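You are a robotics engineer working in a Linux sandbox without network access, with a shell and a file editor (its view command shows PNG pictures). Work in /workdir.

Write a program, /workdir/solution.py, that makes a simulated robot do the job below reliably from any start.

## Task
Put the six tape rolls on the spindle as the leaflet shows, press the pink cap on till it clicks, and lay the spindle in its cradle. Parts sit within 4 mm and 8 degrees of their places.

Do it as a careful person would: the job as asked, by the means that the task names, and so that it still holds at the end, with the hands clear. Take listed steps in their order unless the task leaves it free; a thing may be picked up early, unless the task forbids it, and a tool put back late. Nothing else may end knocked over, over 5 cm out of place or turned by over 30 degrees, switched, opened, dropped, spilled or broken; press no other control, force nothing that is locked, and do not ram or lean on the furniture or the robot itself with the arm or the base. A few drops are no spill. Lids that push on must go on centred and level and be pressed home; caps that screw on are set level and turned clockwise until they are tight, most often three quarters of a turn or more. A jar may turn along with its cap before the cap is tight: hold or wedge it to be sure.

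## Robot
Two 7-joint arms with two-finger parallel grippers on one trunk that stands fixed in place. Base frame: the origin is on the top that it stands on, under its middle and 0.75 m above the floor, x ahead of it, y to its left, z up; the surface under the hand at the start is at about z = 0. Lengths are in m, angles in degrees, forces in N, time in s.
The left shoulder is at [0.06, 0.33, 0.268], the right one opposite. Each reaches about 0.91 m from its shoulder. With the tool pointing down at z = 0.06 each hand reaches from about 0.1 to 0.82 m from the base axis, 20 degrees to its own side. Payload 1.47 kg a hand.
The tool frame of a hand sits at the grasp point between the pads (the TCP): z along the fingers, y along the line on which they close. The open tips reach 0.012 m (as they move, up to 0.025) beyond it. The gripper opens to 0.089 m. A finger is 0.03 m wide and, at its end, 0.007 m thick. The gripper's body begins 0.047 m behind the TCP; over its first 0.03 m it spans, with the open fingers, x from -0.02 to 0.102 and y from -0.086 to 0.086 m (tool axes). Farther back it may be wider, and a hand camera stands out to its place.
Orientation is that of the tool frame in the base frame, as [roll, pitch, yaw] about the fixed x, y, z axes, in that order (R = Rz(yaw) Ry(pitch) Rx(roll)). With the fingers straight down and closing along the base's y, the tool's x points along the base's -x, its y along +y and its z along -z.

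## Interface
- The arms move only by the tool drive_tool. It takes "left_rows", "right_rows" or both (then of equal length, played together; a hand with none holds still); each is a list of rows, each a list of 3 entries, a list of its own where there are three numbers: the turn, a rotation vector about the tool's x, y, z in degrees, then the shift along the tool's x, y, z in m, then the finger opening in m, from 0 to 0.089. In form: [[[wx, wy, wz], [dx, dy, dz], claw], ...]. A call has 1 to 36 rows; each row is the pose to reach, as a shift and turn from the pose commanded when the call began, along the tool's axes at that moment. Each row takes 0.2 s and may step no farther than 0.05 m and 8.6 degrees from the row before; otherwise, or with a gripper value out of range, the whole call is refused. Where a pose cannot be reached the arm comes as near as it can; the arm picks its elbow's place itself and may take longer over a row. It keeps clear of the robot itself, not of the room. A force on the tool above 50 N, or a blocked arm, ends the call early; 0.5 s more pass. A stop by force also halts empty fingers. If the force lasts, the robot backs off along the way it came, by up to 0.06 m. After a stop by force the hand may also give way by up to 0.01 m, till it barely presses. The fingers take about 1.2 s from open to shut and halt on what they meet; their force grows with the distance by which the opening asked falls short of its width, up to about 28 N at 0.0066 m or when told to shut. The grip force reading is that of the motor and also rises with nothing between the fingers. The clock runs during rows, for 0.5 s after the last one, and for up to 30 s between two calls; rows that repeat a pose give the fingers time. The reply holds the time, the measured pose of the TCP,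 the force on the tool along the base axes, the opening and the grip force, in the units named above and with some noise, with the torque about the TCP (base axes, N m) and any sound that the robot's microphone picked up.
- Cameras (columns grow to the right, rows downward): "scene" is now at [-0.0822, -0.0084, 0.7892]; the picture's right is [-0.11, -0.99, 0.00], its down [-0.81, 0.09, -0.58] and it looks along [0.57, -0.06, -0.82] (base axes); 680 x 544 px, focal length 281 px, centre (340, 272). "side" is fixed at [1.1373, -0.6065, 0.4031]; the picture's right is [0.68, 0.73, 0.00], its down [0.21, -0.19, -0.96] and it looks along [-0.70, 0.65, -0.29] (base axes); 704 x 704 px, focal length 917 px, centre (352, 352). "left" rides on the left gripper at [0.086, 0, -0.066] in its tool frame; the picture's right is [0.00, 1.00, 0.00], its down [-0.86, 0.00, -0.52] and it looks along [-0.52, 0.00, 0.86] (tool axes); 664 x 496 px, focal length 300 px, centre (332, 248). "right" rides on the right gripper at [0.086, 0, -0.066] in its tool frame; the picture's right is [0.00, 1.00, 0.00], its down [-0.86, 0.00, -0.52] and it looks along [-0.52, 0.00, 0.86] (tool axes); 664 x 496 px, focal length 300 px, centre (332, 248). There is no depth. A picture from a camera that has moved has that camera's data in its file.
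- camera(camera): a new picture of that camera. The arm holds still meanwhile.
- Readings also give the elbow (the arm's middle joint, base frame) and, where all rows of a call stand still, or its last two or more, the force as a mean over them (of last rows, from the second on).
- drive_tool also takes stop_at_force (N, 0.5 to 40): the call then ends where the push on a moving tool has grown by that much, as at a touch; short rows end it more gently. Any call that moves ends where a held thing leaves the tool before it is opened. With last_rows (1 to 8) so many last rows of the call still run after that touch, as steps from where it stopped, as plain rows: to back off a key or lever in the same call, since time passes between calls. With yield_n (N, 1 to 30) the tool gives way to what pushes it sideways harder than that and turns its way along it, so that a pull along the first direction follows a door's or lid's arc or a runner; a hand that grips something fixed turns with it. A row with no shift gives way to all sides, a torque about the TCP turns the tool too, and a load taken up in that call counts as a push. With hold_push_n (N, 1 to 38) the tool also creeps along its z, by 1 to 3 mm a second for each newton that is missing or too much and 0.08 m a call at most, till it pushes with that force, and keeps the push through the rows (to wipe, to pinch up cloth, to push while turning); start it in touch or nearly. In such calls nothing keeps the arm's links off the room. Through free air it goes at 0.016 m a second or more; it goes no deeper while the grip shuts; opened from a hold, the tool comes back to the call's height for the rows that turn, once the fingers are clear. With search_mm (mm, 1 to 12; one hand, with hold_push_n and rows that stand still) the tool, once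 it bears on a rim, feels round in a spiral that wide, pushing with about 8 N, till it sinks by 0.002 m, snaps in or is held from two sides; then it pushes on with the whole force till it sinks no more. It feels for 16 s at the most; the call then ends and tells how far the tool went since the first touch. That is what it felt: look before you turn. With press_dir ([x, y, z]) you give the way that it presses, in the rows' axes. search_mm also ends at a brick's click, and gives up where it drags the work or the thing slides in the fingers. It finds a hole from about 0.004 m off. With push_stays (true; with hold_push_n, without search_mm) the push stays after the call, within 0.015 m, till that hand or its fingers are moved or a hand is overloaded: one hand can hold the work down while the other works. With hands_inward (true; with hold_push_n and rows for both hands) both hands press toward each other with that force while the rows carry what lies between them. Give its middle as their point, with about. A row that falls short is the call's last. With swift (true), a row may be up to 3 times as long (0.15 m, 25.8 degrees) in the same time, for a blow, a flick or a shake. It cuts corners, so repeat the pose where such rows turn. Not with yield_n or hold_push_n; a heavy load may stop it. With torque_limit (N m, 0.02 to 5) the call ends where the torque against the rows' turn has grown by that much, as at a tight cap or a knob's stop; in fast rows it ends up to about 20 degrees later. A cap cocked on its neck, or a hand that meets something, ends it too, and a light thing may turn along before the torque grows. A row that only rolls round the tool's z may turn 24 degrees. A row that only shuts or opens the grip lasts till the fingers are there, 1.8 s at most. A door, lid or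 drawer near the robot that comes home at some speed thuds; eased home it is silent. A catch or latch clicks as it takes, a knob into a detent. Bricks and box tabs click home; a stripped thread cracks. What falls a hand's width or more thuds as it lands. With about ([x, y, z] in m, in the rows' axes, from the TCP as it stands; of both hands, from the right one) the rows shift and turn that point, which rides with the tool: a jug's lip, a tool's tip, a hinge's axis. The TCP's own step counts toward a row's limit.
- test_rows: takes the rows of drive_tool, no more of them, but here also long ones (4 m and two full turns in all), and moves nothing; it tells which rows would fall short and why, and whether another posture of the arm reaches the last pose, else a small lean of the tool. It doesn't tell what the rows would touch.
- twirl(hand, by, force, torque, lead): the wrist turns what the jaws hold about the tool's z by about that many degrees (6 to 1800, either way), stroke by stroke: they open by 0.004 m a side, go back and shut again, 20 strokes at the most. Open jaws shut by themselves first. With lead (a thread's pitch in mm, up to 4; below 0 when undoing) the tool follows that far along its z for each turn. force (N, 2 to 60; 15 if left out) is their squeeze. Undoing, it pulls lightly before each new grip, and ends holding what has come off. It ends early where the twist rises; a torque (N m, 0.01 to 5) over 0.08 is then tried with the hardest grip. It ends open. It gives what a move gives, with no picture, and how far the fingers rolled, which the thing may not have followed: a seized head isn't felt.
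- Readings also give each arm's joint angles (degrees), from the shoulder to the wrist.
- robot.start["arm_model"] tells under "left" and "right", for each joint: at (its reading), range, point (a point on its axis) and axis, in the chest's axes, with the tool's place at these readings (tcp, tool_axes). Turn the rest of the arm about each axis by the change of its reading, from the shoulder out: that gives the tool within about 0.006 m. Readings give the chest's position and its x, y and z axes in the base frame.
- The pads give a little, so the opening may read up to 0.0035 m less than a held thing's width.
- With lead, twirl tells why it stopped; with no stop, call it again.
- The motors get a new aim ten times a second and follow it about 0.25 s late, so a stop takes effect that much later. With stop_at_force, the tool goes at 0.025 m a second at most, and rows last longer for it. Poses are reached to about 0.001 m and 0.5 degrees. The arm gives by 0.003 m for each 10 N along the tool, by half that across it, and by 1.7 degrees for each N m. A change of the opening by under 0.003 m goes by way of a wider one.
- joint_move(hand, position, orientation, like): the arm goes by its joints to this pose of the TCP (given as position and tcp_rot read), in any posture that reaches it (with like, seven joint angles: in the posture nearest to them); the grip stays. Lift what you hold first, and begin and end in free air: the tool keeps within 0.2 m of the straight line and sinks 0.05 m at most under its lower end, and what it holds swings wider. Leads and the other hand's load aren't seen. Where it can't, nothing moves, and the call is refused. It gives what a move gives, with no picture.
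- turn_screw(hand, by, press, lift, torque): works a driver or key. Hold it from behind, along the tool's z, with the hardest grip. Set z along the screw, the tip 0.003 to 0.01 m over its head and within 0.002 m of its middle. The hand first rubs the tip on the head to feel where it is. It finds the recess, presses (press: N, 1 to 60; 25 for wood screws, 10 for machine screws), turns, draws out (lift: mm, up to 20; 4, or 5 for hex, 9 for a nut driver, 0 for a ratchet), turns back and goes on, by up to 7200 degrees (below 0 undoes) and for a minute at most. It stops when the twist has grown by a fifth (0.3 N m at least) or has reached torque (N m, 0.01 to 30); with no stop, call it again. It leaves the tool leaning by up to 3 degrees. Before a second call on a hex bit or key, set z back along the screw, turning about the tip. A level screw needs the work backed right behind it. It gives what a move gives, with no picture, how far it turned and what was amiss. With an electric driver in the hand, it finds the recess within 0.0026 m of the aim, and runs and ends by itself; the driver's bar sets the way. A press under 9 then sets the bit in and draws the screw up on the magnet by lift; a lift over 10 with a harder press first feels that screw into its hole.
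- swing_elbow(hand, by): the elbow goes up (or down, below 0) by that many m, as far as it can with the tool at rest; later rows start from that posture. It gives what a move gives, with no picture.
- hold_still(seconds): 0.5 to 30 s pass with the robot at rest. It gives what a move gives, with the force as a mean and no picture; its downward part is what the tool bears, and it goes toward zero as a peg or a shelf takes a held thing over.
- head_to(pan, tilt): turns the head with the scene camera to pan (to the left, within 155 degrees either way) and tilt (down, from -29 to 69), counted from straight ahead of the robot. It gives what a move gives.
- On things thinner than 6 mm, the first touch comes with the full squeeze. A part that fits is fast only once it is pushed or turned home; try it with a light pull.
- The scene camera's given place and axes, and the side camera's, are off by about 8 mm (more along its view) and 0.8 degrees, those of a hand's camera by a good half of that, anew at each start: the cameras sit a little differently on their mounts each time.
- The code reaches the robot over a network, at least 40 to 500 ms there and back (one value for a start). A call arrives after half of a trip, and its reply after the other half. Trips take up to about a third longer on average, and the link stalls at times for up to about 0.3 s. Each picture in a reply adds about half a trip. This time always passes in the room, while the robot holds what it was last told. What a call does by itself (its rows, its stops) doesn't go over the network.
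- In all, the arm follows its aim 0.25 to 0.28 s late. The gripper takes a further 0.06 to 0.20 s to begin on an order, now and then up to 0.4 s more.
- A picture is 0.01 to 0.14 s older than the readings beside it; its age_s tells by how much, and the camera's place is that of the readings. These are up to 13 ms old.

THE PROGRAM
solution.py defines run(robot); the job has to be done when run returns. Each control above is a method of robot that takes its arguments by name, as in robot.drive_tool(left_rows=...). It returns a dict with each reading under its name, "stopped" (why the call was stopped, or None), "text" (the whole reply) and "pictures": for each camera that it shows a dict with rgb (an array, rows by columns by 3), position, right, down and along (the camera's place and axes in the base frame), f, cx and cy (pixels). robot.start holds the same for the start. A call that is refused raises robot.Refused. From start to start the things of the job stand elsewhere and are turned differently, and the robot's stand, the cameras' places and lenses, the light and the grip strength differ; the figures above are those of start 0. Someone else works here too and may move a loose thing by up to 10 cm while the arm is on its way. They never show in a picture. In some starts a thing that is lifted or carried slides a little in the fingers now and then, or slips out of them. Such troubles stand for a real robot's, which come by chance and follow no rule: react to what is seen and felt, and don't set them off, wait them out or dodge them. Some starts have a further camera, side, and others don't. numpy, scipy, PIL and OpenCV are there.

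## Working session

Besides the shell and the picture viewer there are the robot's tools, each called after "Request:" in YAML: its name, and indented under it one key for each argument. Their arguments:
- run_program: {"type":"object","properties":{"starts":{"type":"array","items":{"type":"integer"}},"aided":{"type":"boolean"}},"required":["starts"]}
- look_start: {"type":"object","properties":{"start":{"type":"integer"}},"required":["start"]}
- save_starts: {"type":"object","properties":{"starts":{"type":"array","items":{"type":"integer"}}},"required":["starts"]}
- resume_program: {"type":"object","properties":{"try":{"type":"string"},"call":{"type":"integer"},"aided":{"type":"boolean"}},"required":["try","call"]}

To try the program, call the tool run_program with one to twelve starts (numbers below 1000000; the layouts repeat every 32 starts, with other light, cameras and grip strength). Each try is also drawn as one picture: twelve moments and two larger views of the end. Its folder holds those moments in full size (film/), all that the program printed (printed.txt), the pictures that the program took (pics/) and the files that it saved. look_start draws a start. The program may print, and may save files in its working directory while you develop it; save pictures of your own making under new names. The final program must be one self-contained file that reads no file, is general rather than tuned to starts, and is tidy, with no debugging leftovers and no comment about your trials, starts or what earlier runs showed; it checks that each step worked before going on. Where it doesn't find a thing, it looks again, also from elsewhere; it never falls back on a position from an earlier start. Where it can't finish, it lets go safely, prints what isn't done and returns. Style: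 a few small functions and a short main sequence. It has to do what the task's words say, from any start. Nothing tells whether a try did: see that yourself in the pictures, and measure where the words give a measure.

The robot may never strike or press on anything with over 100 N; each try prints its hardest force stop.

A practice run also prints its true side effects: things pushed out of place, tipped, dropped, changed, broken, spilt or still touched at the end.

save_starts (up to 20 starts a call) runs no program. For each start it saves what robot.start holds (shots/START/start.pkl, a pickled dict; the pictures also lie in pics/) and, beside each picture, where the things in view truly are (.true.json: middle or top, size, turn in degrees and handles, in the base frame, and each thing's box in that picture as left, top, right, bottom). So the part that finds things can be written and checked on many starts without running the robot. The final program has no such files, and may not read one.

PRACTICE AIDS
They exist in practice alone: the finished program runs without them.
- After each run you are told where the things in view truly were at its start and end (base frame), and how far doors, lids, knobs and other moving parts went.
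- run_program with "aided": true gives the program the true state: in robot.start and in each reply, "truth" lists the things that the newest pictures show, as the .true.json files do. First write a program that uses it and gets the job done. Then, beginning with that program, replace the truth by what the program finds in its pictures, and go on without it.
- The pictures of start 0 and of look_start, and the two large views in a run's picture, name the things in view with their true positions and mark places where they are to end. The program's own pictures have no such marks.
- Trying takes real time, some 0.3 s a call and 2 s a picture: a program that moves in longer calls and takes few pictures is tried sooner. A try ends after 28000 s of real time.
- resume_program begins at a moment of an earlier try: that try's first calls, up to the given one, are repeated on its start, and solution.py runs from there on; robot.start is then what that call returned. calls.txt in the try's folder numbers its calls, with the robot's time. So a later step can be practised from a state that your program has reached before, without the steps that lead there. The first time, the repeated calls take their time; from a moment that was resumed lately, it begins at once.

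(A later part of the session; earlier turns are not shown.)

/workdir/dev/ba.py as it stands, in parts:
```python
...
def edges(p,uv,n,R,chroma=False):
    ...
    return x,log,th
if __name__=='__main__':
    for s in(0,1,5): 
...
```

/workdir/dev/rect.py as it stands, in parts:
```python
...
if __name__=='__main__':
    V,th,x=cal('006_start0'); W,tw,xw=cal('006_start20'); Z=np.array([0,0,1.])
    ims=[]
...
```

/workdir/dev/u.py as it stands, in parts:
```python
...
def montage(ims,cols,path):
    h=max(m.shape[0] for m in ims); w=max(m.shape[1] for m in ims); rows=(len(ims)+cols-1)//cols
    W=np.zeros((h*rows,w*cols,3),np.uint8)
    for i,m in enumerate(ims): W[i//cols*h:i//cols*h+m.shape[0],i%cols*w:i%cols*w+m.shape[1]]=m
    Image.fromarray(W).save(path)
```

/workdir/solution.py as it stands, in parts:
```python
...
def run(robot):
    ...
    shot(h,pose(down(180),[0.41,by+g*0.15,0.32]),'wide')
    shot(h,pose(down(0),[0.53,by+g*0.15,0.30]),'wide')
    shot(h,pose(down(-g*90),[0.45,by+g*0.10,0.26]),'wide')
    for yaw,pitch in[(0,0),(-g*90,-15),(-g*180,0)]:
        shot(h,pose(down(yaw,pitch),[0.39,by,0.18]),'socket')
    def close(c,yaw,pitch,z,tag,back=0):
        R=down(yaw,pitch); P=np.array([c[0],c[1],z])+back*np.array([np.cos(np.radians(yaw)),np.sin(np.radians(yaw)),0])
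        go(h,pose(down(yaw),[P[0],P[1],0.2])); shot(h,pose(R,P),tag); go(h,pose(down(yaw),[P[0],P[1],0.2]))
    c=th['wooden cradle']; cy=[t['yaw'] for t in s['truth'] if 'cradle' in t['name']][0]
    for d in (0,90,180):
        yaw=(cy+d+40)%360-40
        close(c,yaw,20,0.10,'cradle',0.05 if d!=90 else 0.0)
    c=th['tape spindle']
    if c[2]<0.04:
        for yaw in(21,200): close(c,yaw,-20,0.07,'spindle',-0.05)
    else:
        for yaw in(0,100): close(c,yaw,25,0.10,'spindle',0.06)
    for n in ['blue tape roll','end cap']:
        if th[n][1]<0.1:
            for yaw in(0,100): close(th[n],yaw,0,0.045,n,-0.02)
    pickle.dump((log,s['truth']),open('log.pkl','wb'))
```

View /workdir/pics/m.png

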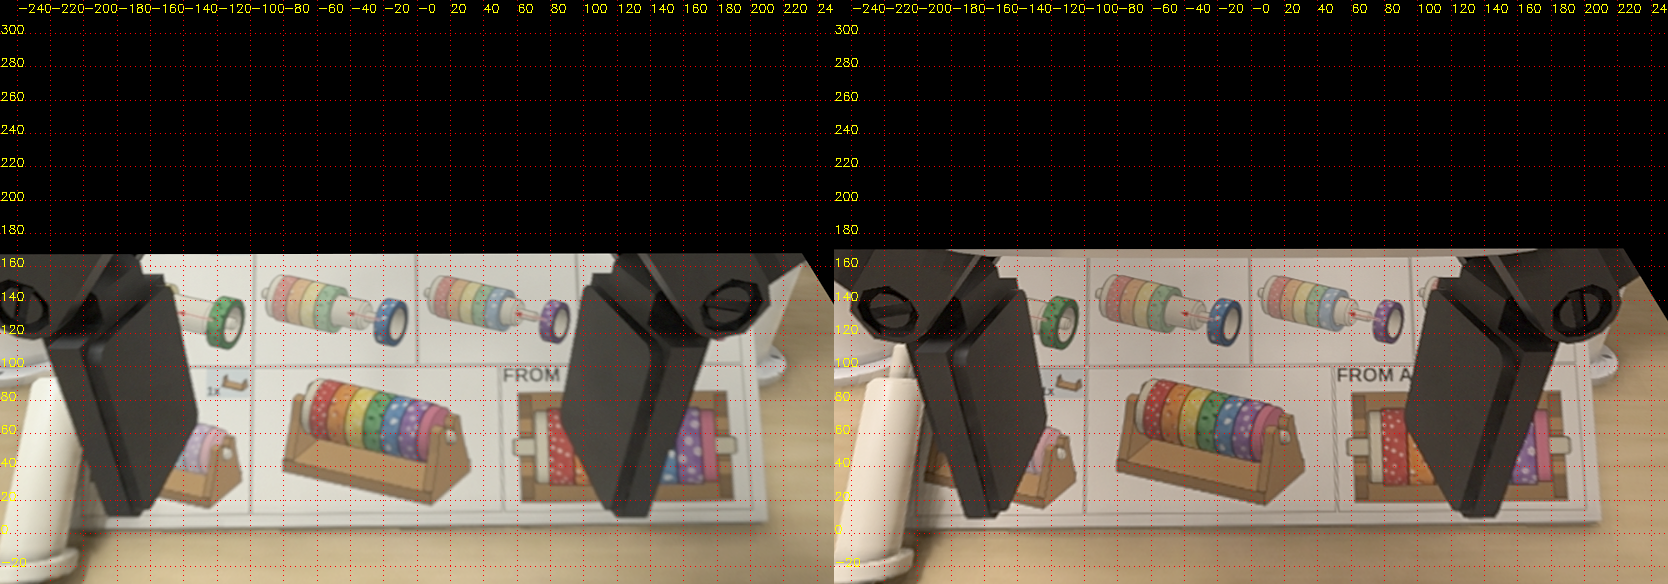

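```bash
mkdir -p /workdir/src; cd /workdir/src; cat > p1_geometry.py <<'E'
"""Build the washi tape rack: rolls onto the spindle, cap on, spindle into the cradle.

The spindle is loaded while it stands in the wooden socket on the mat. Things are found by
their colour and measured by fitting their outlines to the pictures of the hand cameras.
Poses are 4 x 4 matrices in the base frame; lengths are in m, profiles in mm, angles in degrees.
"""
import cv2
import numpy as np
from numpy.linalg import inv, norm
from scipy.spatial.transform import Rotation

ROLLS = ("red", "orange", "yellow", "green", "blue", "purple")  # the leaflet's order
MM = 0.001


# ---------------------------------------------------------------- geometry

def shift(x=0.0, y=0.0, z=0.0):
    pose = np.eye(4)
    pose[:3, 3] = x, y, z
    return pose


def turn(x=0.0, y=0.0, z=0.0):
    pose = np.eye(4)
    pose[:3, :3] = Rotation.from_rotvec([x, y, z], degrees=True).as_matrix()
    return pose


def turn_of(pose):
    return Rotation.from_matrix(pose[..., :3, :3]).as_rotvec(degrees=True)


def placed(pose, points):
    return points @ np.swapaxes(pose[..., :3, :3], -1, -2) + pose[..., None, :3, 3]


def grid(*axes):
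    return np.stack(np.meshgrid(*axes, indexing="ij"), -1)


def polygon_distance(corners, a, b):
    """Signed distance of the points (a, b) from a polygon, below 0 inside."""
    side = np.roll(corners, -1, 0) - corners
    a, b = a[..., None] - corners[:, 0], b[..., None] - corners[:, 1]
    along = np.clip((a * side[:, 0] + b * side[:, 1]) / (side ** 2).sum(1), 0, 1)
    distance = np.hypot(a - along * side[:, 0], b - along * side[:, 1]).min(-1)
    crossed = ((b >= 0) != (b >= side[:, 1])) & ((a * side[:, 1] < b * side[:, 0]) == (side[:, 1] > 0))
    return np.where(crossed.sum(-1) % 2, -distance, distance)


def line(start, end):
    count = int(np.clip(norm(np.subtract(end, start)) / (3 * MM), 2, 40))
    return np.linspace(start, end, count + 2)[1:-1]


class Round:
    """A profile of (radius, z) turned about an upright axis. A radius below 0 closes an end."""

    def __init__(self, profile, x=0):
        self.profile, self.middle = np.array(profile) * MM, np.array([x * MM, 0, 0])
        radius, z = self.profile[:, 0].max(), self.profile[:, 1]
        self.bounds = self.middle + [[-radius, -radius, z.min()], [radius, radius, z.max()]]

    def distance(self, points):
        x, y, z = np.moveaxis(points - self.middle, -1, 0)
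        return polygon_distance(self.profile, np.hypot(x, y), z)

    def curves(self, eye):
        x, y, _ = eye - self.middle
        for (radius, z), (next_radius, next_z) in zip(self.profile, np.roll(self.profile, -1, 0)):
            if radius > 0:
                angle = np.linspace(0, 2 * np.pi, int(radius / (0.4 * MM)) + 6, endpoint=False)
                yield self.middle + np.stack([radius * np.cos(angle), radius * np.sin(angle), z + 0 * angle], 1)
            if 0 < radius == next_radius < np.hypot(x, y) and next_z > z:
                for angle in np.arctan2(y, x) + np.arccos(radius / np.hypot(x, y)) * np.array([-1, 1]):
                    rim = radius * np.cos(angle), radius * np.sin(angle)
                    yield self.middle + line((*rim, z), (*rim, next_z))


class Prism:
    """A profile of (y, z) drawn out along x."""

    def __init__(self, profile, *ends):
        self.profile, self.ends = np.array(profile) * MM, np.array(ends) * MM
        self.bounds = np.c_[self.ends, [self.profile.min(0), self.profile.max(0)]]

    def distance(self, points):
        x, y, z = np.moveaxis(points, -1, 0)
        across, along = polygon_distance(self.profile, y, z), np.maximum(self.ends[0] - x, x - self.ends[1])
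        return np.where((across > 0) & (along > 0), np.hypot(across, along), np.maximum(across, along))

    def curves(self, eye):
        for corner, following in zip(self.profile, np.roll(self.profile, -1, 0)):
            yield line((self.ends[0], *corner), (self.ends[1], *corner))
            for x in self.ends:
                yield line((x, *corner), (x, *following))


def mirrored(half):
    return half + [(-y, z) for y, z in reversed(half)]


class Thing:
    """A rigid thing made of parts, with its colour, the ways it can lie, and its pose once found."""

    def __init__(self, name, colour, parts, lies=()):
        self.name, self.colour, self.parts, self.lies = name, colour, parts, lies
        self.pose = None
        corners = np.vstack([part.bounds for part in parts])
        self.bounds = np.array([corners.min(0), corners.max(0)])

    def distance(self, points, pose=None, within=0.03):
        """Signed distance of points from the thing; beyond `within` it is only a lower bound."""
        local = placed(inv(self.pose if pose is None else pose), points)
        distance = np.maximum(self.bounds[0] - local, local - self.bounds[1]).max(-1)
        near = distance < within
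        distance[near] = np.min([part.distance(local[near]) for part in self.parts], 0)
        return distance

    def outline(self, eye):
        """Points and directions of the edges that a camera at `eye` may see, in the thing's frame."""
        curves = [curve for part in self.parts for curve in part.curves(eye)]
        return np.vstack(curves), np.vstack([np.gradient(curve, axis=0) for curve in curves])

E
cat > ../dev/v0.py <<'E'
import sys; sys.path.insert(0,'/workdir/src')
from p1_geometry import *
import pickle
from PIL import Image
from u import montage
np.set_printoptions(suppress=True,linewidth=200,precision=2)
def shapes(d={}):
    g=lambda k,v:d.get(k,v)
    S={}
    ro,ri,rw,h=g('ro',22.5),g('ri',15.5),g('rw',16.8),g('h',7.5)
    S['roll']=[Round([(ro,-h),(ro,h),(rw,h),(ri,h),(ri,-h),(rw,-h)])]
    co,ci,ch=g('co',21),g('ci',5.2),g('ch',4)
    S['cap']=[Round([(co,-ch),(co,ch),(ci,ch),(ci,-ch)])]
    rp,rf,rb=g('rp',5),g('rf',21),g('rb',14)
    z0,z1,z2,z3,z4=g('z0',-67),g('z1',-53),g('z2',-45),g('z3',45),g('z4',67)
    S['spindle']=[Round([(-9,z0),(rp,z0),(rp,z1),(rf,z1),(rf,z2),(rb,z2),(rb,z3),(rp,z3),(rp,z4),(-9,z4)])]
    wall=mirrored([(g('wb',29.5),g('pz',12)),(g('wm',19.5),40),(g('wt',15.7),g('top',56)),(g('wc',8.5),g('top',56)),(g('ws',5.5),52),(g('ws',5.5),42),(2.5,g('sb',39))])
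    xi,xo=g('xi',54),g('xo',62)
    S['cradle']=[Prism(mirrored([(g('py',31),g('p0',3)),(g('py',31),g('pz',12))]),-g('px',63),g('px',63)),Prism(wall,xi,xo),Prism(wall,-xo,-xi)]
    return S
def project(v,P):
    d=placed(inv(v['C']),P); return d[...,:2]/d[...,2:]*v['f']+[v['cx'],v['cy']],d
def visible(th,v):
    eye=v['C'][:3,3]; P,t=th.outline(placed(inv(th.pose),eye[None])[0]); W=placed(th.pose,P)
    ray=eye-W; ray/=norm(ray,axis=1,keepdims=True)
    s=np.r_[0.5,1,2,np.arange(3,140,3)]*MM
    return (th.distance(W[:,None]+ray[:,None]*s[:,None],within=0)>-0.1*MM).all(1)
def contour(th,v):
    eye=v['C'][:3,3]; P,t=th.outline(placed(inv(th.pose),eye[None])[0])
    uv,d=project(v,placed(th.pose,P)); t=project(v,placed(th.pose,P+0.01*t))[0]-uv; t/=norm(t,axis=1,keepdims=True)+1e-12
    return uv,np.stack([-t[:,1],t[:,0]],1),d[:,2]>0.02
def truepose(t,kind):
    T=shift(*t['centre'])
    if kind=='cradle': T=T@turn(z=t['yaw'])@shift(z=-0.028)
    return T
E
cat > ../dev/dims.py <<'E'
from v0 import *; from rect import cal; from ba import edges,prep
from scipy.optimize import least_squares
def joint(kind,items,keys,base):
    # items: (pose, views)
    x=np.r_[[base[k] for k in keys],np.zeros(6*len(items))]; nk=len(keys)
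    def things(x):
        S=shapes({**base,**dict(zip(keys,x[:nk]))})[kind]; out=[]
        for i,(T,V) in enumerate(items):
            th=Thing(kind,None,S); y=x[nk+6*i:nk+6*i+6]; th.pose=T@shift(*y[:3]*MM)@turn(*y[3:]); out.append(th)
        return out
    import p1_geometry as G
    for it,R in enumerate([8,5,3,2,2,1.5,1.5]):
        # freeze sample counts
        tg=[]; x0=x.copy()
        for th,(T,V) in zip(things(x),items):
            for v in V:
                uv,n,ok=contour(th,v); uv=np.clip(uv,-50,900); off,w=edges(v,uv,n,R); w=w*ok*visible(th,v); tg.append((uv+off[:,None]*n,n,w))
        def res(x):
            o=[]; k=0
            for th,(T,V) in zip(things(x),items):
                for v in V:
                    t,n,w=tg[k]; k+=1; uv=contour(th,v)[0]
                    if len(uv)!=len(t): return None
                    o.append((((uv-t)*n).sum(1)*w)[w>0])
            return np.concatenate(o)
        r=res(x); J=[]
        for j in range(len(x)):
            if j<nk and it<3: J.append(0*r); continue
            for e in(1e-3,-1e-3):
                y=x.copy(); y[j]+=e; q=res(y)
                if q is not None: J.append((q-r)/e); break
        J=np.array(J).T; dx=np.zeros(len(x))
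        for _ in range(5):
            e=r+J@dx; W=1/(1+(e/(R/4))**2); dx=-np.linalg.solve(J.T@(J*W[:,None])+0.5*np.eye(len(x)),J.T@(W*r))
        x=x+dx
    print(kind,'mad',np.median(abs(e)).round(2),{k:round(float(v),2) for k,v in zip(keys,x)})
    for th in things(x): print('   ',th.pose[:3,3]*1e3,th.pose[:3,2])
    return things(x)
D={r:cal(r) for r in['006_start0','006_start20','005_start0','005_start3','005_start8','005_start14','005_start5']}
def item(run,name,kind,near=0.27,R=np.eye(4)):
    V,th,x=D[run]; T=truepose(th[name],kind)@R
    return T,[v for v in V if norm(v['C'][:3,3]-T[:3,3])<near]
def overlay(th,v,half=90,k=4):
    uv,n,ok=contour(th,v); c=project(v,th.pose[:3,3][None])[0][0]
    M=np.array([[k,0,(half-c[0])*k],[0,k,(half-c[1])*k]]); m=cv2.warpAffine(v['rgb'],M,(2*half*k,2*half*k),flags=cv2.INTER_CUBIC)
    for p in uv[visible(th,v)]: cv2.circle(m,tuple(np.round(M@[*p,1]).astype(int)),1,(0,255,0),-1)
    return m
if __name__=='__main__':
    ims=[]
    it=[item('006_start0','blue tape roll','roll'),item('006_start20','blue tape roll','roll'),item('005_start3','yellow tape roll','roll')]
    t=joint('roll',it,['ro','ri','rw','h'],dict(ro=22.5,ri=15.5,rw=16.8,h=7.5)); ims.append(overlay(t[0],it[0][1][-1]))
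    it=[item(r,'end cap','cap') for r in('005_start3','005_start5','005_start14')]
    t=joint('cap',it,['co','ci','ch'],dict(co=21,ci=5.2,ch=4)); ims.append(overlay(t[0],it[0][1][-1],45,8))
    it=[item('006_start0','tape spindle','spindle',R=turn(z=-69)@turn(y=94)),item('006_start20','tape spindle','spindle'),item('005_start3','tape spindle','spindle'),item('005_start8','tape spindle','spindle')]
    t=joint('spindle',it,['rp','rf','rb','z0','z1','z2','z3','z4'],dict(rp=5,rf=21,rb=14,z0=-67,z1=-53,z2=-45,z3=45,z4=67)); ims.append(overlay(t[0],it[0][1][-3],180,2))
    it=[item('006_start0','wooden cradle','cradle'),item('006_start20','wooden cradle','cradle'),item('005_start14','wooden cradle','cradle')]
    b=dict(wb=29.5,pz=12,wm=19.5,wt=15.7,top=56,wc=8.5,ws=5.5,sb=39,xi=54,xo=62,py=31,p0=3,px=63)
    t=joint('cradle',it,[k for k in b if k!='top'],b); ims.append(overlay(t[0],D['006_start0'][0][7],180,2))
    montage(ims,2,'/workdir/pics/m.png')
E
cd ../dev; time python3 dims.py | grep -v "mount\|board\|mad px"
```

```text
roll mad 0.21 {'ro': 22.43, 'ri': 15.36, 'rw': 16.93, 'h': 7.19}
    [435.68  52.41  15.59] [-0. -0.  1.]
    [611.44 -89.89   7.74] [-0. -0.  1.]
    [358.16 158.62  15.95] [ 0.   -0.01  1.  ]
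cap mad 0.14 {'co': 21.0, 'ci': 5.06, 'ch': 3.75}
    [366.99 -62.2   11.84] [0.01 0.01 1.  ]
    [355.92 122.89  12.58] [ 0. -0.  1.]
    [ 370.37 -319.74   12.49] [0.01 0.02 1.  ]
spindle mad 0.28 {'rp': 4.95, 'rf': 20.94, 'rb': 14.33, 'z0': -65.62, 'z1': -52.59, 'z2': -45.29, 'z3': 44.4, 'z4': 66.48}
    [ 442.17 -144.18   25.31] [ 0.4  -0.92 -0.07]
    [ 468.71 -180.56   74.34] [ 0. -0.  1.]
    [537.02  51.72  74.63] [ 0. -0.  1.]
    [562.01 328.02  66.25] [-0.  0.  1.]
cradle mad 0.28 {'wb': 29.69, 'pz': 12.36, 'wm': 19.69, 'wt': 16.03, 'wc': 8.68, 'ws': 5.69, 'sb': 38.93, 'xi': 55.27, 'xo': 62.72, 'py': 31.58, 'p0': 2.78, 'px': 62.51}
    [540.58 -12.53   7.77] [ 0. -0.  1.]
    [516.46 -40.53   7.72] [ 0. -0.  1.]
    [ 486.51 -131.75    7.42] [-0.  0.  1.]
real	2m15.650s
user	2m13.437s
sys	0m21.469s
```

View /workdir/pics/m.png

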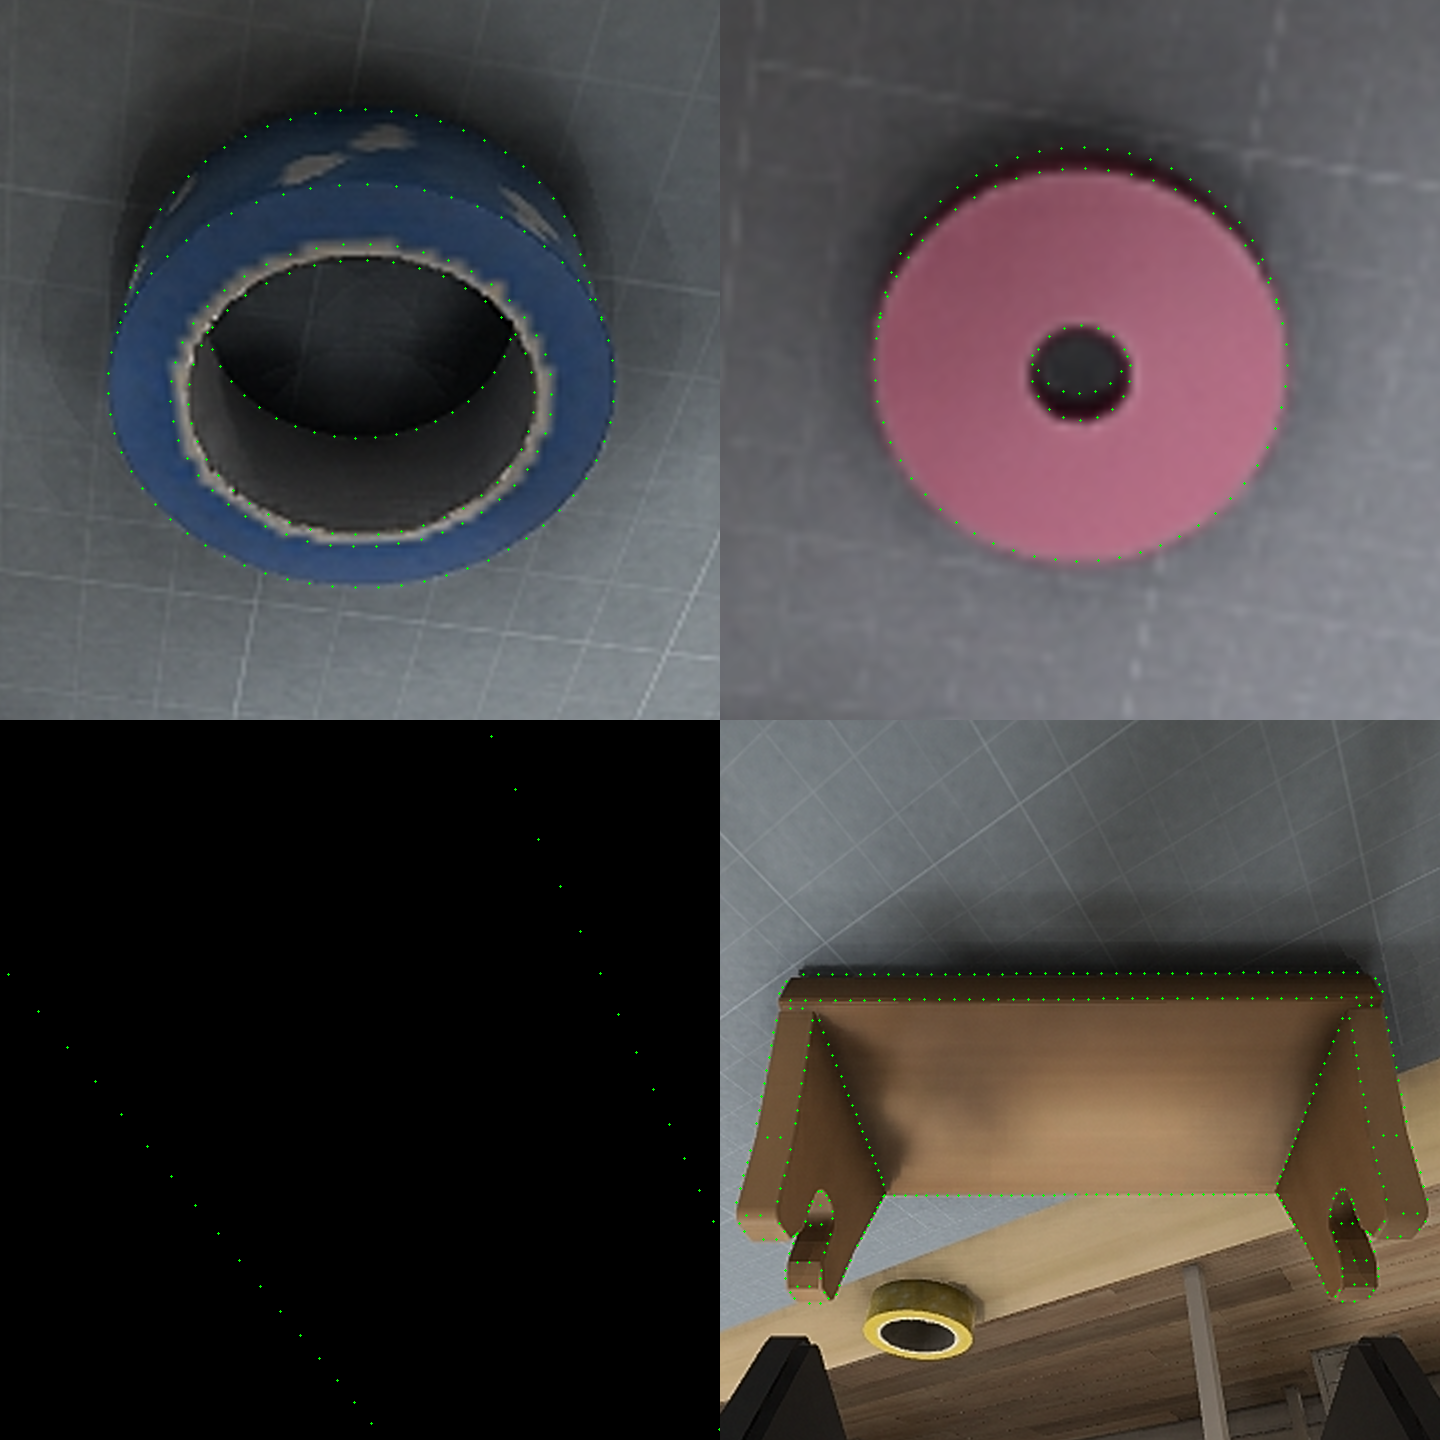

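```bash
cd /workdir && ls && ls dev src runs && cat src/p1_geometry.py
```

```text
dev
pics
runs
shots
show_truth.py
solution.py
src
start0
dev:
ba.py
cal_005_start0.pkl
cal_005_start1.pkl
cal_005_start14.pkl
cal_005_start3.pkl
cal_005_start5.pkl
cal_005_start8.pkl
cal_006_start0.pkl
cal_006_start20.pkl
dims.py
grip.py
kin0.py
rect.py
room.py
u.py
v0.py

runs:
003_start0
004_start0
005_start0
005_start1
005_start14
005_start3
005_start5
005_start8
006_start0
006_start20
006_start6

src:
p1_geometry.py
"""Build the washi tape rack: rolls onto the spindle, cap on, spindle into the cradle.

The spindle is loaded while it stands in the wooden socket on the mat. Things are found by
their colour and measured by fitting their outlines to the pictures of the hand cameras.
Poses are 4 x 4 matrices in the base frame; lengths are in m, profiles in mm, angles in degrees.
"""
import cv2
import numpy as np
from numpy.linalg import inv, norm
from scipy.spatial.transform import Rotation

ROLLS = ("red", "orange", "yellow", "green", "blue", "purple")  # the leaflet's order
MM = 0.001


# ---------------------------------------------------------------- geometry

def shift(x=0.0, y=0.0, z=0.0):
    pose = np.eye(4)
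    pose[:3, 3] = x, y, z
    return pose


def turn(x=0.0, y=0.0, z=0.0):
    pose = np.eye(4)
    pose[:3, :3] = Rotation.from_rotvec([x, y, z], degrees=True).as_matrix()
    return pose


def turn_of(pose):
    return Rotation.from_matrix(pose[..., :3, :3]).as_rotvec(degrees=True)


def placed(pose, points):
    return points @ np.swapaxes(pose[..., :3, :3], -1, -2) + pose[..., None, :3, 3]


def grid(*axes):
    return np.stack(np.meshgrid(*axes, indexing="ij"), -1)


def polygon_distance(corners, a, b):
    """Signed distance of the points (a, b) from a polygon, below 0 inside."""
    side = np.roll(corners, -1, 0) - corners
    a, b = a[..., None] - corners[:, 0], b[..., None] - corners[:, 1]
    along = np.clip((a * side[:, 0] + b * side[:, 1]) / (side ** 2).sum(1), 0, 1)
    distance = np.hypot(a - along * side[:, 0], b - along * side[:, 1]).min(-1)
    crossed = ((b >= 0) != (b >= side[:, 1])) & ((a * side[:, 1] < b * side[:, 0]) == (side[:, 1] > 0))
    return np.where(crossed.sum(-1) % 2, -distance, distance)


def line(start, end):
    count = int(np.clip(norm(np.subtract(end, start)) / (3 * MM), 2, 40))
    return np.linspace(start, end, count + 2)[1:-1]


class Round:
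    """A profile of (radius, z) turned about an upright axis. A radius below 0 closes an end."""

    def __init__(self, profile, x=0):
        self.profile, self.middle = np.array(profile) * MM, np.array([x * MM, 0, 0])
        radius, z = self.profile[:, 0].max(), self.profile[:, 1]
        self.bounds = self.middle + [[-radius, -radius, z.min()], [radius, radius, z.max()]]

    def distance(self, points):
        x, y, z = np.moveaxis(points - self.middle, -1, 0)
        return polygon_distance(self.profile, np.hypot(x, y), z)

    def curves(self, eye):
        x, y, _ = eye - self.middle
        for (radius, z), (next_radius, next_z) in zip(self.profile, np.roll(self.profile, -1, 0)):
            if radius > 0:
                angle = np.linspace(0, 2 * np.pi, int(radius / (0.4 * MM)) + 6, endpoint=False)
                yield self.middle + np.stack([radius * np.cos(angle), radius * np.sin(angle), z + 0 * angle], 1)
            if 0 < radius == next_radius < np.hypot(x, y) and next_z > z:
                for angle in np.arctan2(y, x) + np.arccos(radius / np.hypot(x, y)) * np.array([-1, 1]):
                    rim = radius * np.cos(angle), radius * np.sin(angle)
                    yield self.middle + line((*rim, z), (*rim, next_z))


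class Prism:
    """A profile of (y, z) drawn out along x."""

    def __init__(self, profile, *ends):
        self.profile, self.ends = np.array(profile) * MM, np.array(ends) * MM
        self.bounds = np.c_[self.ends, [self.profile.min(0), self.profile.max(0)]]

    def distance(self, points):
        x, y, z = np.moveaxis(points, -1, 0)
        across, along = polygon_distance(self.profile, y, z), np.maximum(self.ends[0] - x, x - self.ends[1])
        return np.where((across > 0) & (along > 0), np.hypot(across, along), np.maximum(across, along))

    def curves(self, eye):
        for corner, following in zip(self.profile, np.roll(self.profile, -1, 0)):
            yield line((self.ends[0], *corner), (self.ends[1], *corner))
            for x in self.ends:
                yield line((x, *corner), (x, *following))


def mirrored(half):
    return half + [(-y, z) for y, z in reversed(half)]


class Thing:
    """A rigid thing made of parts, with its colour, the ways it can lie, and its pose once found."""

    def __init__(self, name, colour, parts, lies=()):
        self.name, self.colour, self.parts, self.lies = name, colour, parts, lies
        self.pose = None
        corners = np.vstack([part.bounds for part in parts])
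        self.bounds = np.array([corners.min(0), corners.max(0)])

    def distance(self, points, pose=None, within=0.03):
        """Signed distance of points from the thing; beyond `within` it is only a lower bound."""
        local = placed(inv(self.pose if pose is None else pose), points)
        distance = np.maximum(self.bounds[0] - local, local - self.bounds[1]).max(-1)
        near = distance < within
        distance[near] = np.min([part.distance(local[near]) for part in self.parts], 0)
        return distance

    def outline(self, eye):
        """Points and directions of the edges that a camera at `eye` may see, in the thing's frame."""
        curves = [curve for part in self.parts for curve in part.curves(eye)]
        return np.vstack(curves), np.vstack([np.gradient(curve, axis=0) for curve in curves])
```

```bash
cd /workdir && cat dev/u.py dev/kin0.py dev/ba.py dev/rect.py
```

```text
import numpy as np, pickle, json, glob, cv2
from scipy.spatial.transform import Rotation as Rot
from PIL import Image
def start(s): return pickle.load(open(f'/workdir/shots/{s}/start.pkl','rb'))
def truth(s):
    th={}
    for f in glob.glob(f'/workdir/shots/{s}/pics/*.true.json'):
        for t in json.load(open(f))['things']: th[t['name']]=t
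    return th
def loadpic(path):
    p=json.load(open(path+'.json'))
    p={k:(np.array(v) if isinstance(v,list) else v) for k,v in p.items()}
    p['rgb']=np.array(Image.open(path+'.png').convert('RGB')); return p
def proj(p,X):
    d=np.asarray(X,float)-p['position']; z=d@p['along']
    return np.stack([p['cx']+p['f']*(d@p['right'])/z,p['cy']+p['f']*(d@p['down'])/z],-1)
def back(p,u,v,z):
    d=p['along']+p['right']*(u-p['cx'])/p['f']+p['down']*(v-p['cy'])/p['f']
    return p['position']+d*(z-p['position'][2])/d[2]
def topdown(p,z,x0,x1,y0,y1,res):
    xs=np.arange(x0,x1,res); ys=np.arange(y0,y1,res)
    X=np.stack(np.broadcast_arrays(xs[:,None],ys[None,:],z),-1)
    uv=proj(p,X).astype(np.float32)
    return cv2.remap(p['rgb'],uv[...,0],uv[...,1],cv2.INTER_CUBIC)
def montage(ims,cols,path):
    h=max(m.shape[0] for m in ims); w=max(m.shape[1] for m in ims); rows=(len(ims)+cols-1)//cols
    W=np.zeros((h*rows,w*cols,3),np.uint8)
    for i,m in enumerate(ims): W[i//cols*h:i//cols*h+m.shape[0],i%cols*w:i%cols*w+m.shape[1]]=m
    Image.fromarray(W).save(path)
import numpy as np
from scipy.spatial.transform import Rotation as Rot
def pose(R=np.eye(3),p=(0,0,0)):
    T=np.eye(4); T[:3,:3]=R; T[:3,3]=p; return T
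def spin(v): return Rot.from_rotvec(v,degrees=True).as_matrix()
def down(yaw,pitch=0):
    "tool down, its x (camera side) toward azimuth yaw; pitch>0 lowers the camera side"
    return spin([0,0,yaw])@np.diag([1.,-1,-1])@spin([0,-pitch,0])
class Kin:
    def __init__(s,start,h):
        m=start['arm_model'][h]; c=np.array(start['chest position'])
        s.at=np.array(m['at']); s.pt=np.array(m['point'])+c; s.ax=np.array(m['axis']); s.ax/=np.linalg.norm(s.ax,axis=1)[:,None]
        s.T0=pose(Rot.from_matrix(np.array(m['tool_axes']).T).as_matrix(),np.array(m['tcp'])+c); s.rng=np.array(m['range'])
    def links(s,q):
        T=np.eye(4); out=[]
        for i in range(7):
            R=spin(s.ax[i]*(q[i]-s.at[i])); T=T@pose(R,s.pt[i]-R@s.pt[i]); out.append(T)
        return out
    def fk(s,q): return s.links(q)[-1]@s.T0
    def ik(s,T,q,j1=None):
        q=np.array(q,float)
        if j1 is not None: q[0]=j1
        for _ in range(80):
            L=s.links(q); C=L[-1]@s.T0
            e=np.r_[T[:3,3]-C[:3,3],0.3*Rot.from_matrix(T[:3,:3]@C[:3,:3].T).as_rotvec()]
            if np.abs(e).max()<1e-5: return q
            J=np.array([np.r_[np.cross(l[:3,:3]@a,C[:3,3]-l[:3,:3]@p-l[:3,3]),0.3*l[:3,:3]@a] for l,a,p in zip(L,s.ax,s.pt)]).T
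            if j1 is not None: J[:,0]=0
            d=J.T@np.linalg.solve(J@J.T+1e-5*np.eye(6),e); d*=min(1,0.3/np.abs(d).max())
            q+=np.degrees(d)
        return None
def tcp(r,h): return pose(Rot.from_euler('xyz',r[h+'_tcp_rot'],degrees=True).as_matrix(),r[h+'_position'])
def jmove(robot,K,h,T,q,j1=None):
    q=K.ik(T,q,j1)
    r=robot.joint_move(hand=h,position=T[:3,3].tolist(),orientation=Rot.from_matrix(T[:3,:3]).as_euler('xyz',degrees=True).tolist(),like=q.tolist())
    q2=np.array(r[h+'_joint angles']); C=tcp(r,h)
    print(h,'t',r['t'],'plan',q.round(1),'got',q2,'err mm',((C[:3,3]-T[:3,3])*1e3).round(1),'fk err',((K.fk(q2)[:3,3]-C[:3,3])*1e3).round(1),r['stopped'])
    return r,q2
from u import *; from kin0 import pose,spin
from scipy.optimize import least_squares
from scipy.ndimage import map_coordinates
np.set_printoptions(suppress=True,linewidth=200,precision=2)
def twist(x): return pose(Rot.from_rotvec(x[3:6]).as_matrix(),x[:3])
def ap(T,P): return P@T[:3,:3].T+T[:3,3]
def campose(p): return pose(Rot.from_matrix(np.array([p['right'],p['down'],p['along']]).T).as_matrix(),p['position'])
def pr(C,p,P,df=0,k=0):
    d=(P-C[:3,3])@C[:3,:3]; xy=d[:,:2]/d[:,2:]; xy=xy*(1+k*(xy**2).sum(1,keepdims=True))
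    return xy*(p['f']+df)+[p['cx'],p['cy']]
def prep(p):
    g=cv2.GaussianBlur(p['rgb'].astype(np.float32),(0,0),0.7); p['img']=g
    p['dark']=cv2.dilate((g.max(2)<45).astype(np.uint8)*(np.arange(g.shape[0])[:,None]>290).astype(np.uint8),np.ones((13,13),np.uint8))
def edges(p,uv,n,R,chroma=False):
    s=np.arange(-R-1,R+1.01,0.5); t=np.stack([-n[:,1],n[:,0]],1); prof=0
    for o in(-1,0,1):
        q=(uv[:,None]+s[None,:,None]*n[:,None]+o*t[:,None]).astype(np.float32)
        prof=prof+cv2.remap(p['img'],q[...,0],q[...,1],cv2.INTER_CUBIC,borderMode=cv2.BORDER_REPLICATE)/3
    g=np.linalg.norm(prof[:,2:]-prof[:,:-2],axis=2); s=s[1:-1]
    w=g*np.exp(-0.5*(s/(0.8*R))**2); pk=(g[:,1:-1]>=g[:,2:])&(g[:,1:-1]>=g[:,:-2])
    i=(w[:,1:-1]*pk).argmax(1)+1; j=np.arange(len(uv)); a,b,c=g[j,i-1],g[j,i],g[j,i+1]
    off=s[i]+0.25*(a-c)/np.minimum(a-2*b+c,-1e-6)*pk[j,i-1]
    H,W=p['dark'].shape; ok=(uv[:,0]>4)&(uv[:,0]<W-5)&(uv[:,1]>4)&(uv[:,1]<H-5)
    ok[ok]&=p['dark'][uv[ok,1].astype(int),uv[ok,0].astype(int)]==0
    return off,np.clip(b/15,0,1)*ok*pk[j,i-1]
def circ(r,z,n=48,c=(0,0)):
    a=np.arange(n)*2*np.pi/n; return np.stack([c[0]+r*np.cos(a),c[1]+r*np.sin(a),z+0*a],1)
def board_pts(d,eye):
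    # d: sx,sy,rs,rh,hs,hx,hy,hm
    sx,sy,rs,rh,hs,hx,hy,hm=d; out=[]
    out+= [circ(rs,hs,48,(sx,sy)),circ(rh,hs,24,(sx,sy))]
    for ax,sg in[(0,1),(0,-1),(1,1),(1,-1)]:
        P=np.zeros((40,3)); P[:,ax]=sg*(hx,hy)[ax]; P[:,1-ax]=np.linspace(-.95,.95,40)*(hx,hy)[1-ax]; P[:,2]=hm; out.append(P)
    return np.vstack(out),np.vstack([np.gradient(o,axis=0) for o in out])
def calib(run,free=(),only=None):
    log,tr=pickle.load(open(f'/workdir/runs/{run}/log.pkl','rb')); th={t['name']:t for t in tr}
    V=[(h,p,campose(p)) for h,tag,p,T in log if only in(None,h)]
    for h,p,C in V: prep(p)
    x=np.r_[np.zeros(16),th['tape board']['centre'][:2],0,0,0,0,-0.06,0,.018,.005,.023,.13,.26,.008]
    def model(x,h,p,C):
        m=x[:8] if h=='left' else x[8:16]; C=C@twist(m); P,t=board_pts(x[22:],None); B=twist(x[16:22]); P=ap(B,P); t=t@B[:3,:3].T
        uv=pr(C,p,P,m[6],m[7]); t=pr(C,p,P+t*0.01,m[6],m[7])-uv; t/=np.linalg.norm(t,axis=1)[:,None]
        return uv,np.stack([-t[:,1],t[:,0]],1),((P-C[:3,3])@C[:3,2]>0.03)
    hs={v[0] for v in V}; idx=[0,1,2,3,4,5]*('left' in hs)+[8,9,10,11,12,13]*('right' in hs)+[16,17,21,22,23]
    for it,R in enumerate([16,12,8,5,3,2,2,2]):
        if it==5: idx+=list(free)
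        tg=[]
        for h,p,C in V:
            uv,n,ok=model(x,h,p,C); uv=np.clip(uv,-50,1000); off,w=edges(p,uv,n,R); tg.append((uv+off[:,None]*n,n,w*ok))
        def res(y):
            z=x.copy(); z[idx]=y
            return np.concatenate([((model(z,*v)[0]-t)*n).sum(1)[w>0]*w[w>0] for v,(t,n,w) in zip(V,tg)])
        r=least_squares(res,x[idx],loss='cauchy',f_scale=R/5,x_scale='jac',max_nfev=6); x[idx]=r.x
    e=res(r.x)
    print(run,'mad px',np.median(abs(e)).round(3))
    for m in(x[:8],x[8:16]): print('  mount mm',m[:3]*1e3,'deg',np.degrees(m[3:6]),'df',m[6].round(2),'k',m[7].round(4))
    print('  board',x[16:19]*1e3,np.degrees(x[19:22]),'dims',x[22:]*1e3)
    return x,log,th
if __name__=='__main__':
    for s in(0,1,5): 
        calib(f'005_start{s}',(24,25,27,28,29)); calib(f'005_start{s}',(6,7,14,15,18,24,25,27,28,29))
from ba import *
def cal(run):
    f=f'/workdir/dev/cal_{run}.pkl'
    try: return pickle.load(open(f,'rb'))
    except: pass
    x,log,th=calib(run,(27,28)); V=[]
    for h,tag,p,T in log:
        p['C']=campose(p)@twist(x[:8] if h=='left' else x[8:16]); p['tag']=tag; p['hand']=h; V.append(p)
    pickle.dump((V,th,x),open(f,'wb')); return V,th,x
def plane(p,O,ex,ey,xr,yr,res,step=0.005,gam=0.7):
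    a=np.arange(*xr,res); b=np.arange(*yr,res)[::-1]
    X=O+a[None,:,None]*ex+b[:,None,None]*ey
    uv=pr(p['C'],p,X.reshape(-1,3)).reshape(len(b),len(a),2).astype(np.float32)
    m=cv2.remap(p['rgb'],uv[...,0],uv[...,1],cv2.INTER_CUBIC); m=(255*(m/255.)**gam).astype(np.uint8)
    for v in np.arange(np.ceil(xr[0]/step)*step,xr[1]-res,step):
        u=int(round((v-xr[0])/res)); m[::5,u]=(255,0,0); cv2.putText(m,f'{v*1000:.0f}',(u,12),0,0.4,(255,255,0))
    for v in np.arange(np.ceil(yr[0]/step)*step,yr[1]-res,step):
        u=min(len(b)-1,int(round((b[0]-v)/res))); m[u,::5]=(255,0,0); cv2.putText(m,f'{v*1000:.0f}',(0,u),0,0.4,(255,255,0))
    return m
if __name__=='__main__':
    V,th,x=cal('006_start0'); W,tw,xw=cal('006_start20'); Z=np.array([0,0,1.])
    ims=[]
    c=np.array([0.516+xw[16]-.45,-0.04+xw[17]+.04,0.008])
    for p,sg in((W[6],1),(W[8],-1)):
        ax=np.array([0,1.,0])*np.sign(p['C'][1,3]-c[1])
        ims.append(plane(p,c+ax*0.063,np.cross(Z,ax),Z,(-.04,.04),(-.005,.062),0.0001))
    ims.append(plane(W[7],c+Z*0.056,np.array([0,1.,0]),np.array([1.,0,0]),(0,.08),(-.034,.034),0.0001))
    ims.append(plane(V[10],np.array([0.435+x[16]-.45,0.052+x[17]+.04,0.023]),np.array([0,1.,0]),np.array([1.,0,0]),(-.04,.04),(-.034,.034),0.0001))
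    montage(ims,2,'/workdir/pics/m.png')
    ax=spin([0,0,-159-90])@np.array([np.sin(np.radians(94)),0,np.cos(np.radians(94))]); 
    if ax[1]>0: ax[:2]*=-1
    c=np.array([0.442+x[16]-.45,-0.145+x[17]+.04,0.025]); ey=np.cross(ax,V[9]['C'][:3,3]-c); ey/=np.linalg.norm(ey)
    montage([plane(V[9],c,ax,ey,(-.075,.075),(-.025,.025),0.0001,gam=1.3)],1,'/workdir/pics/m2.png')
```

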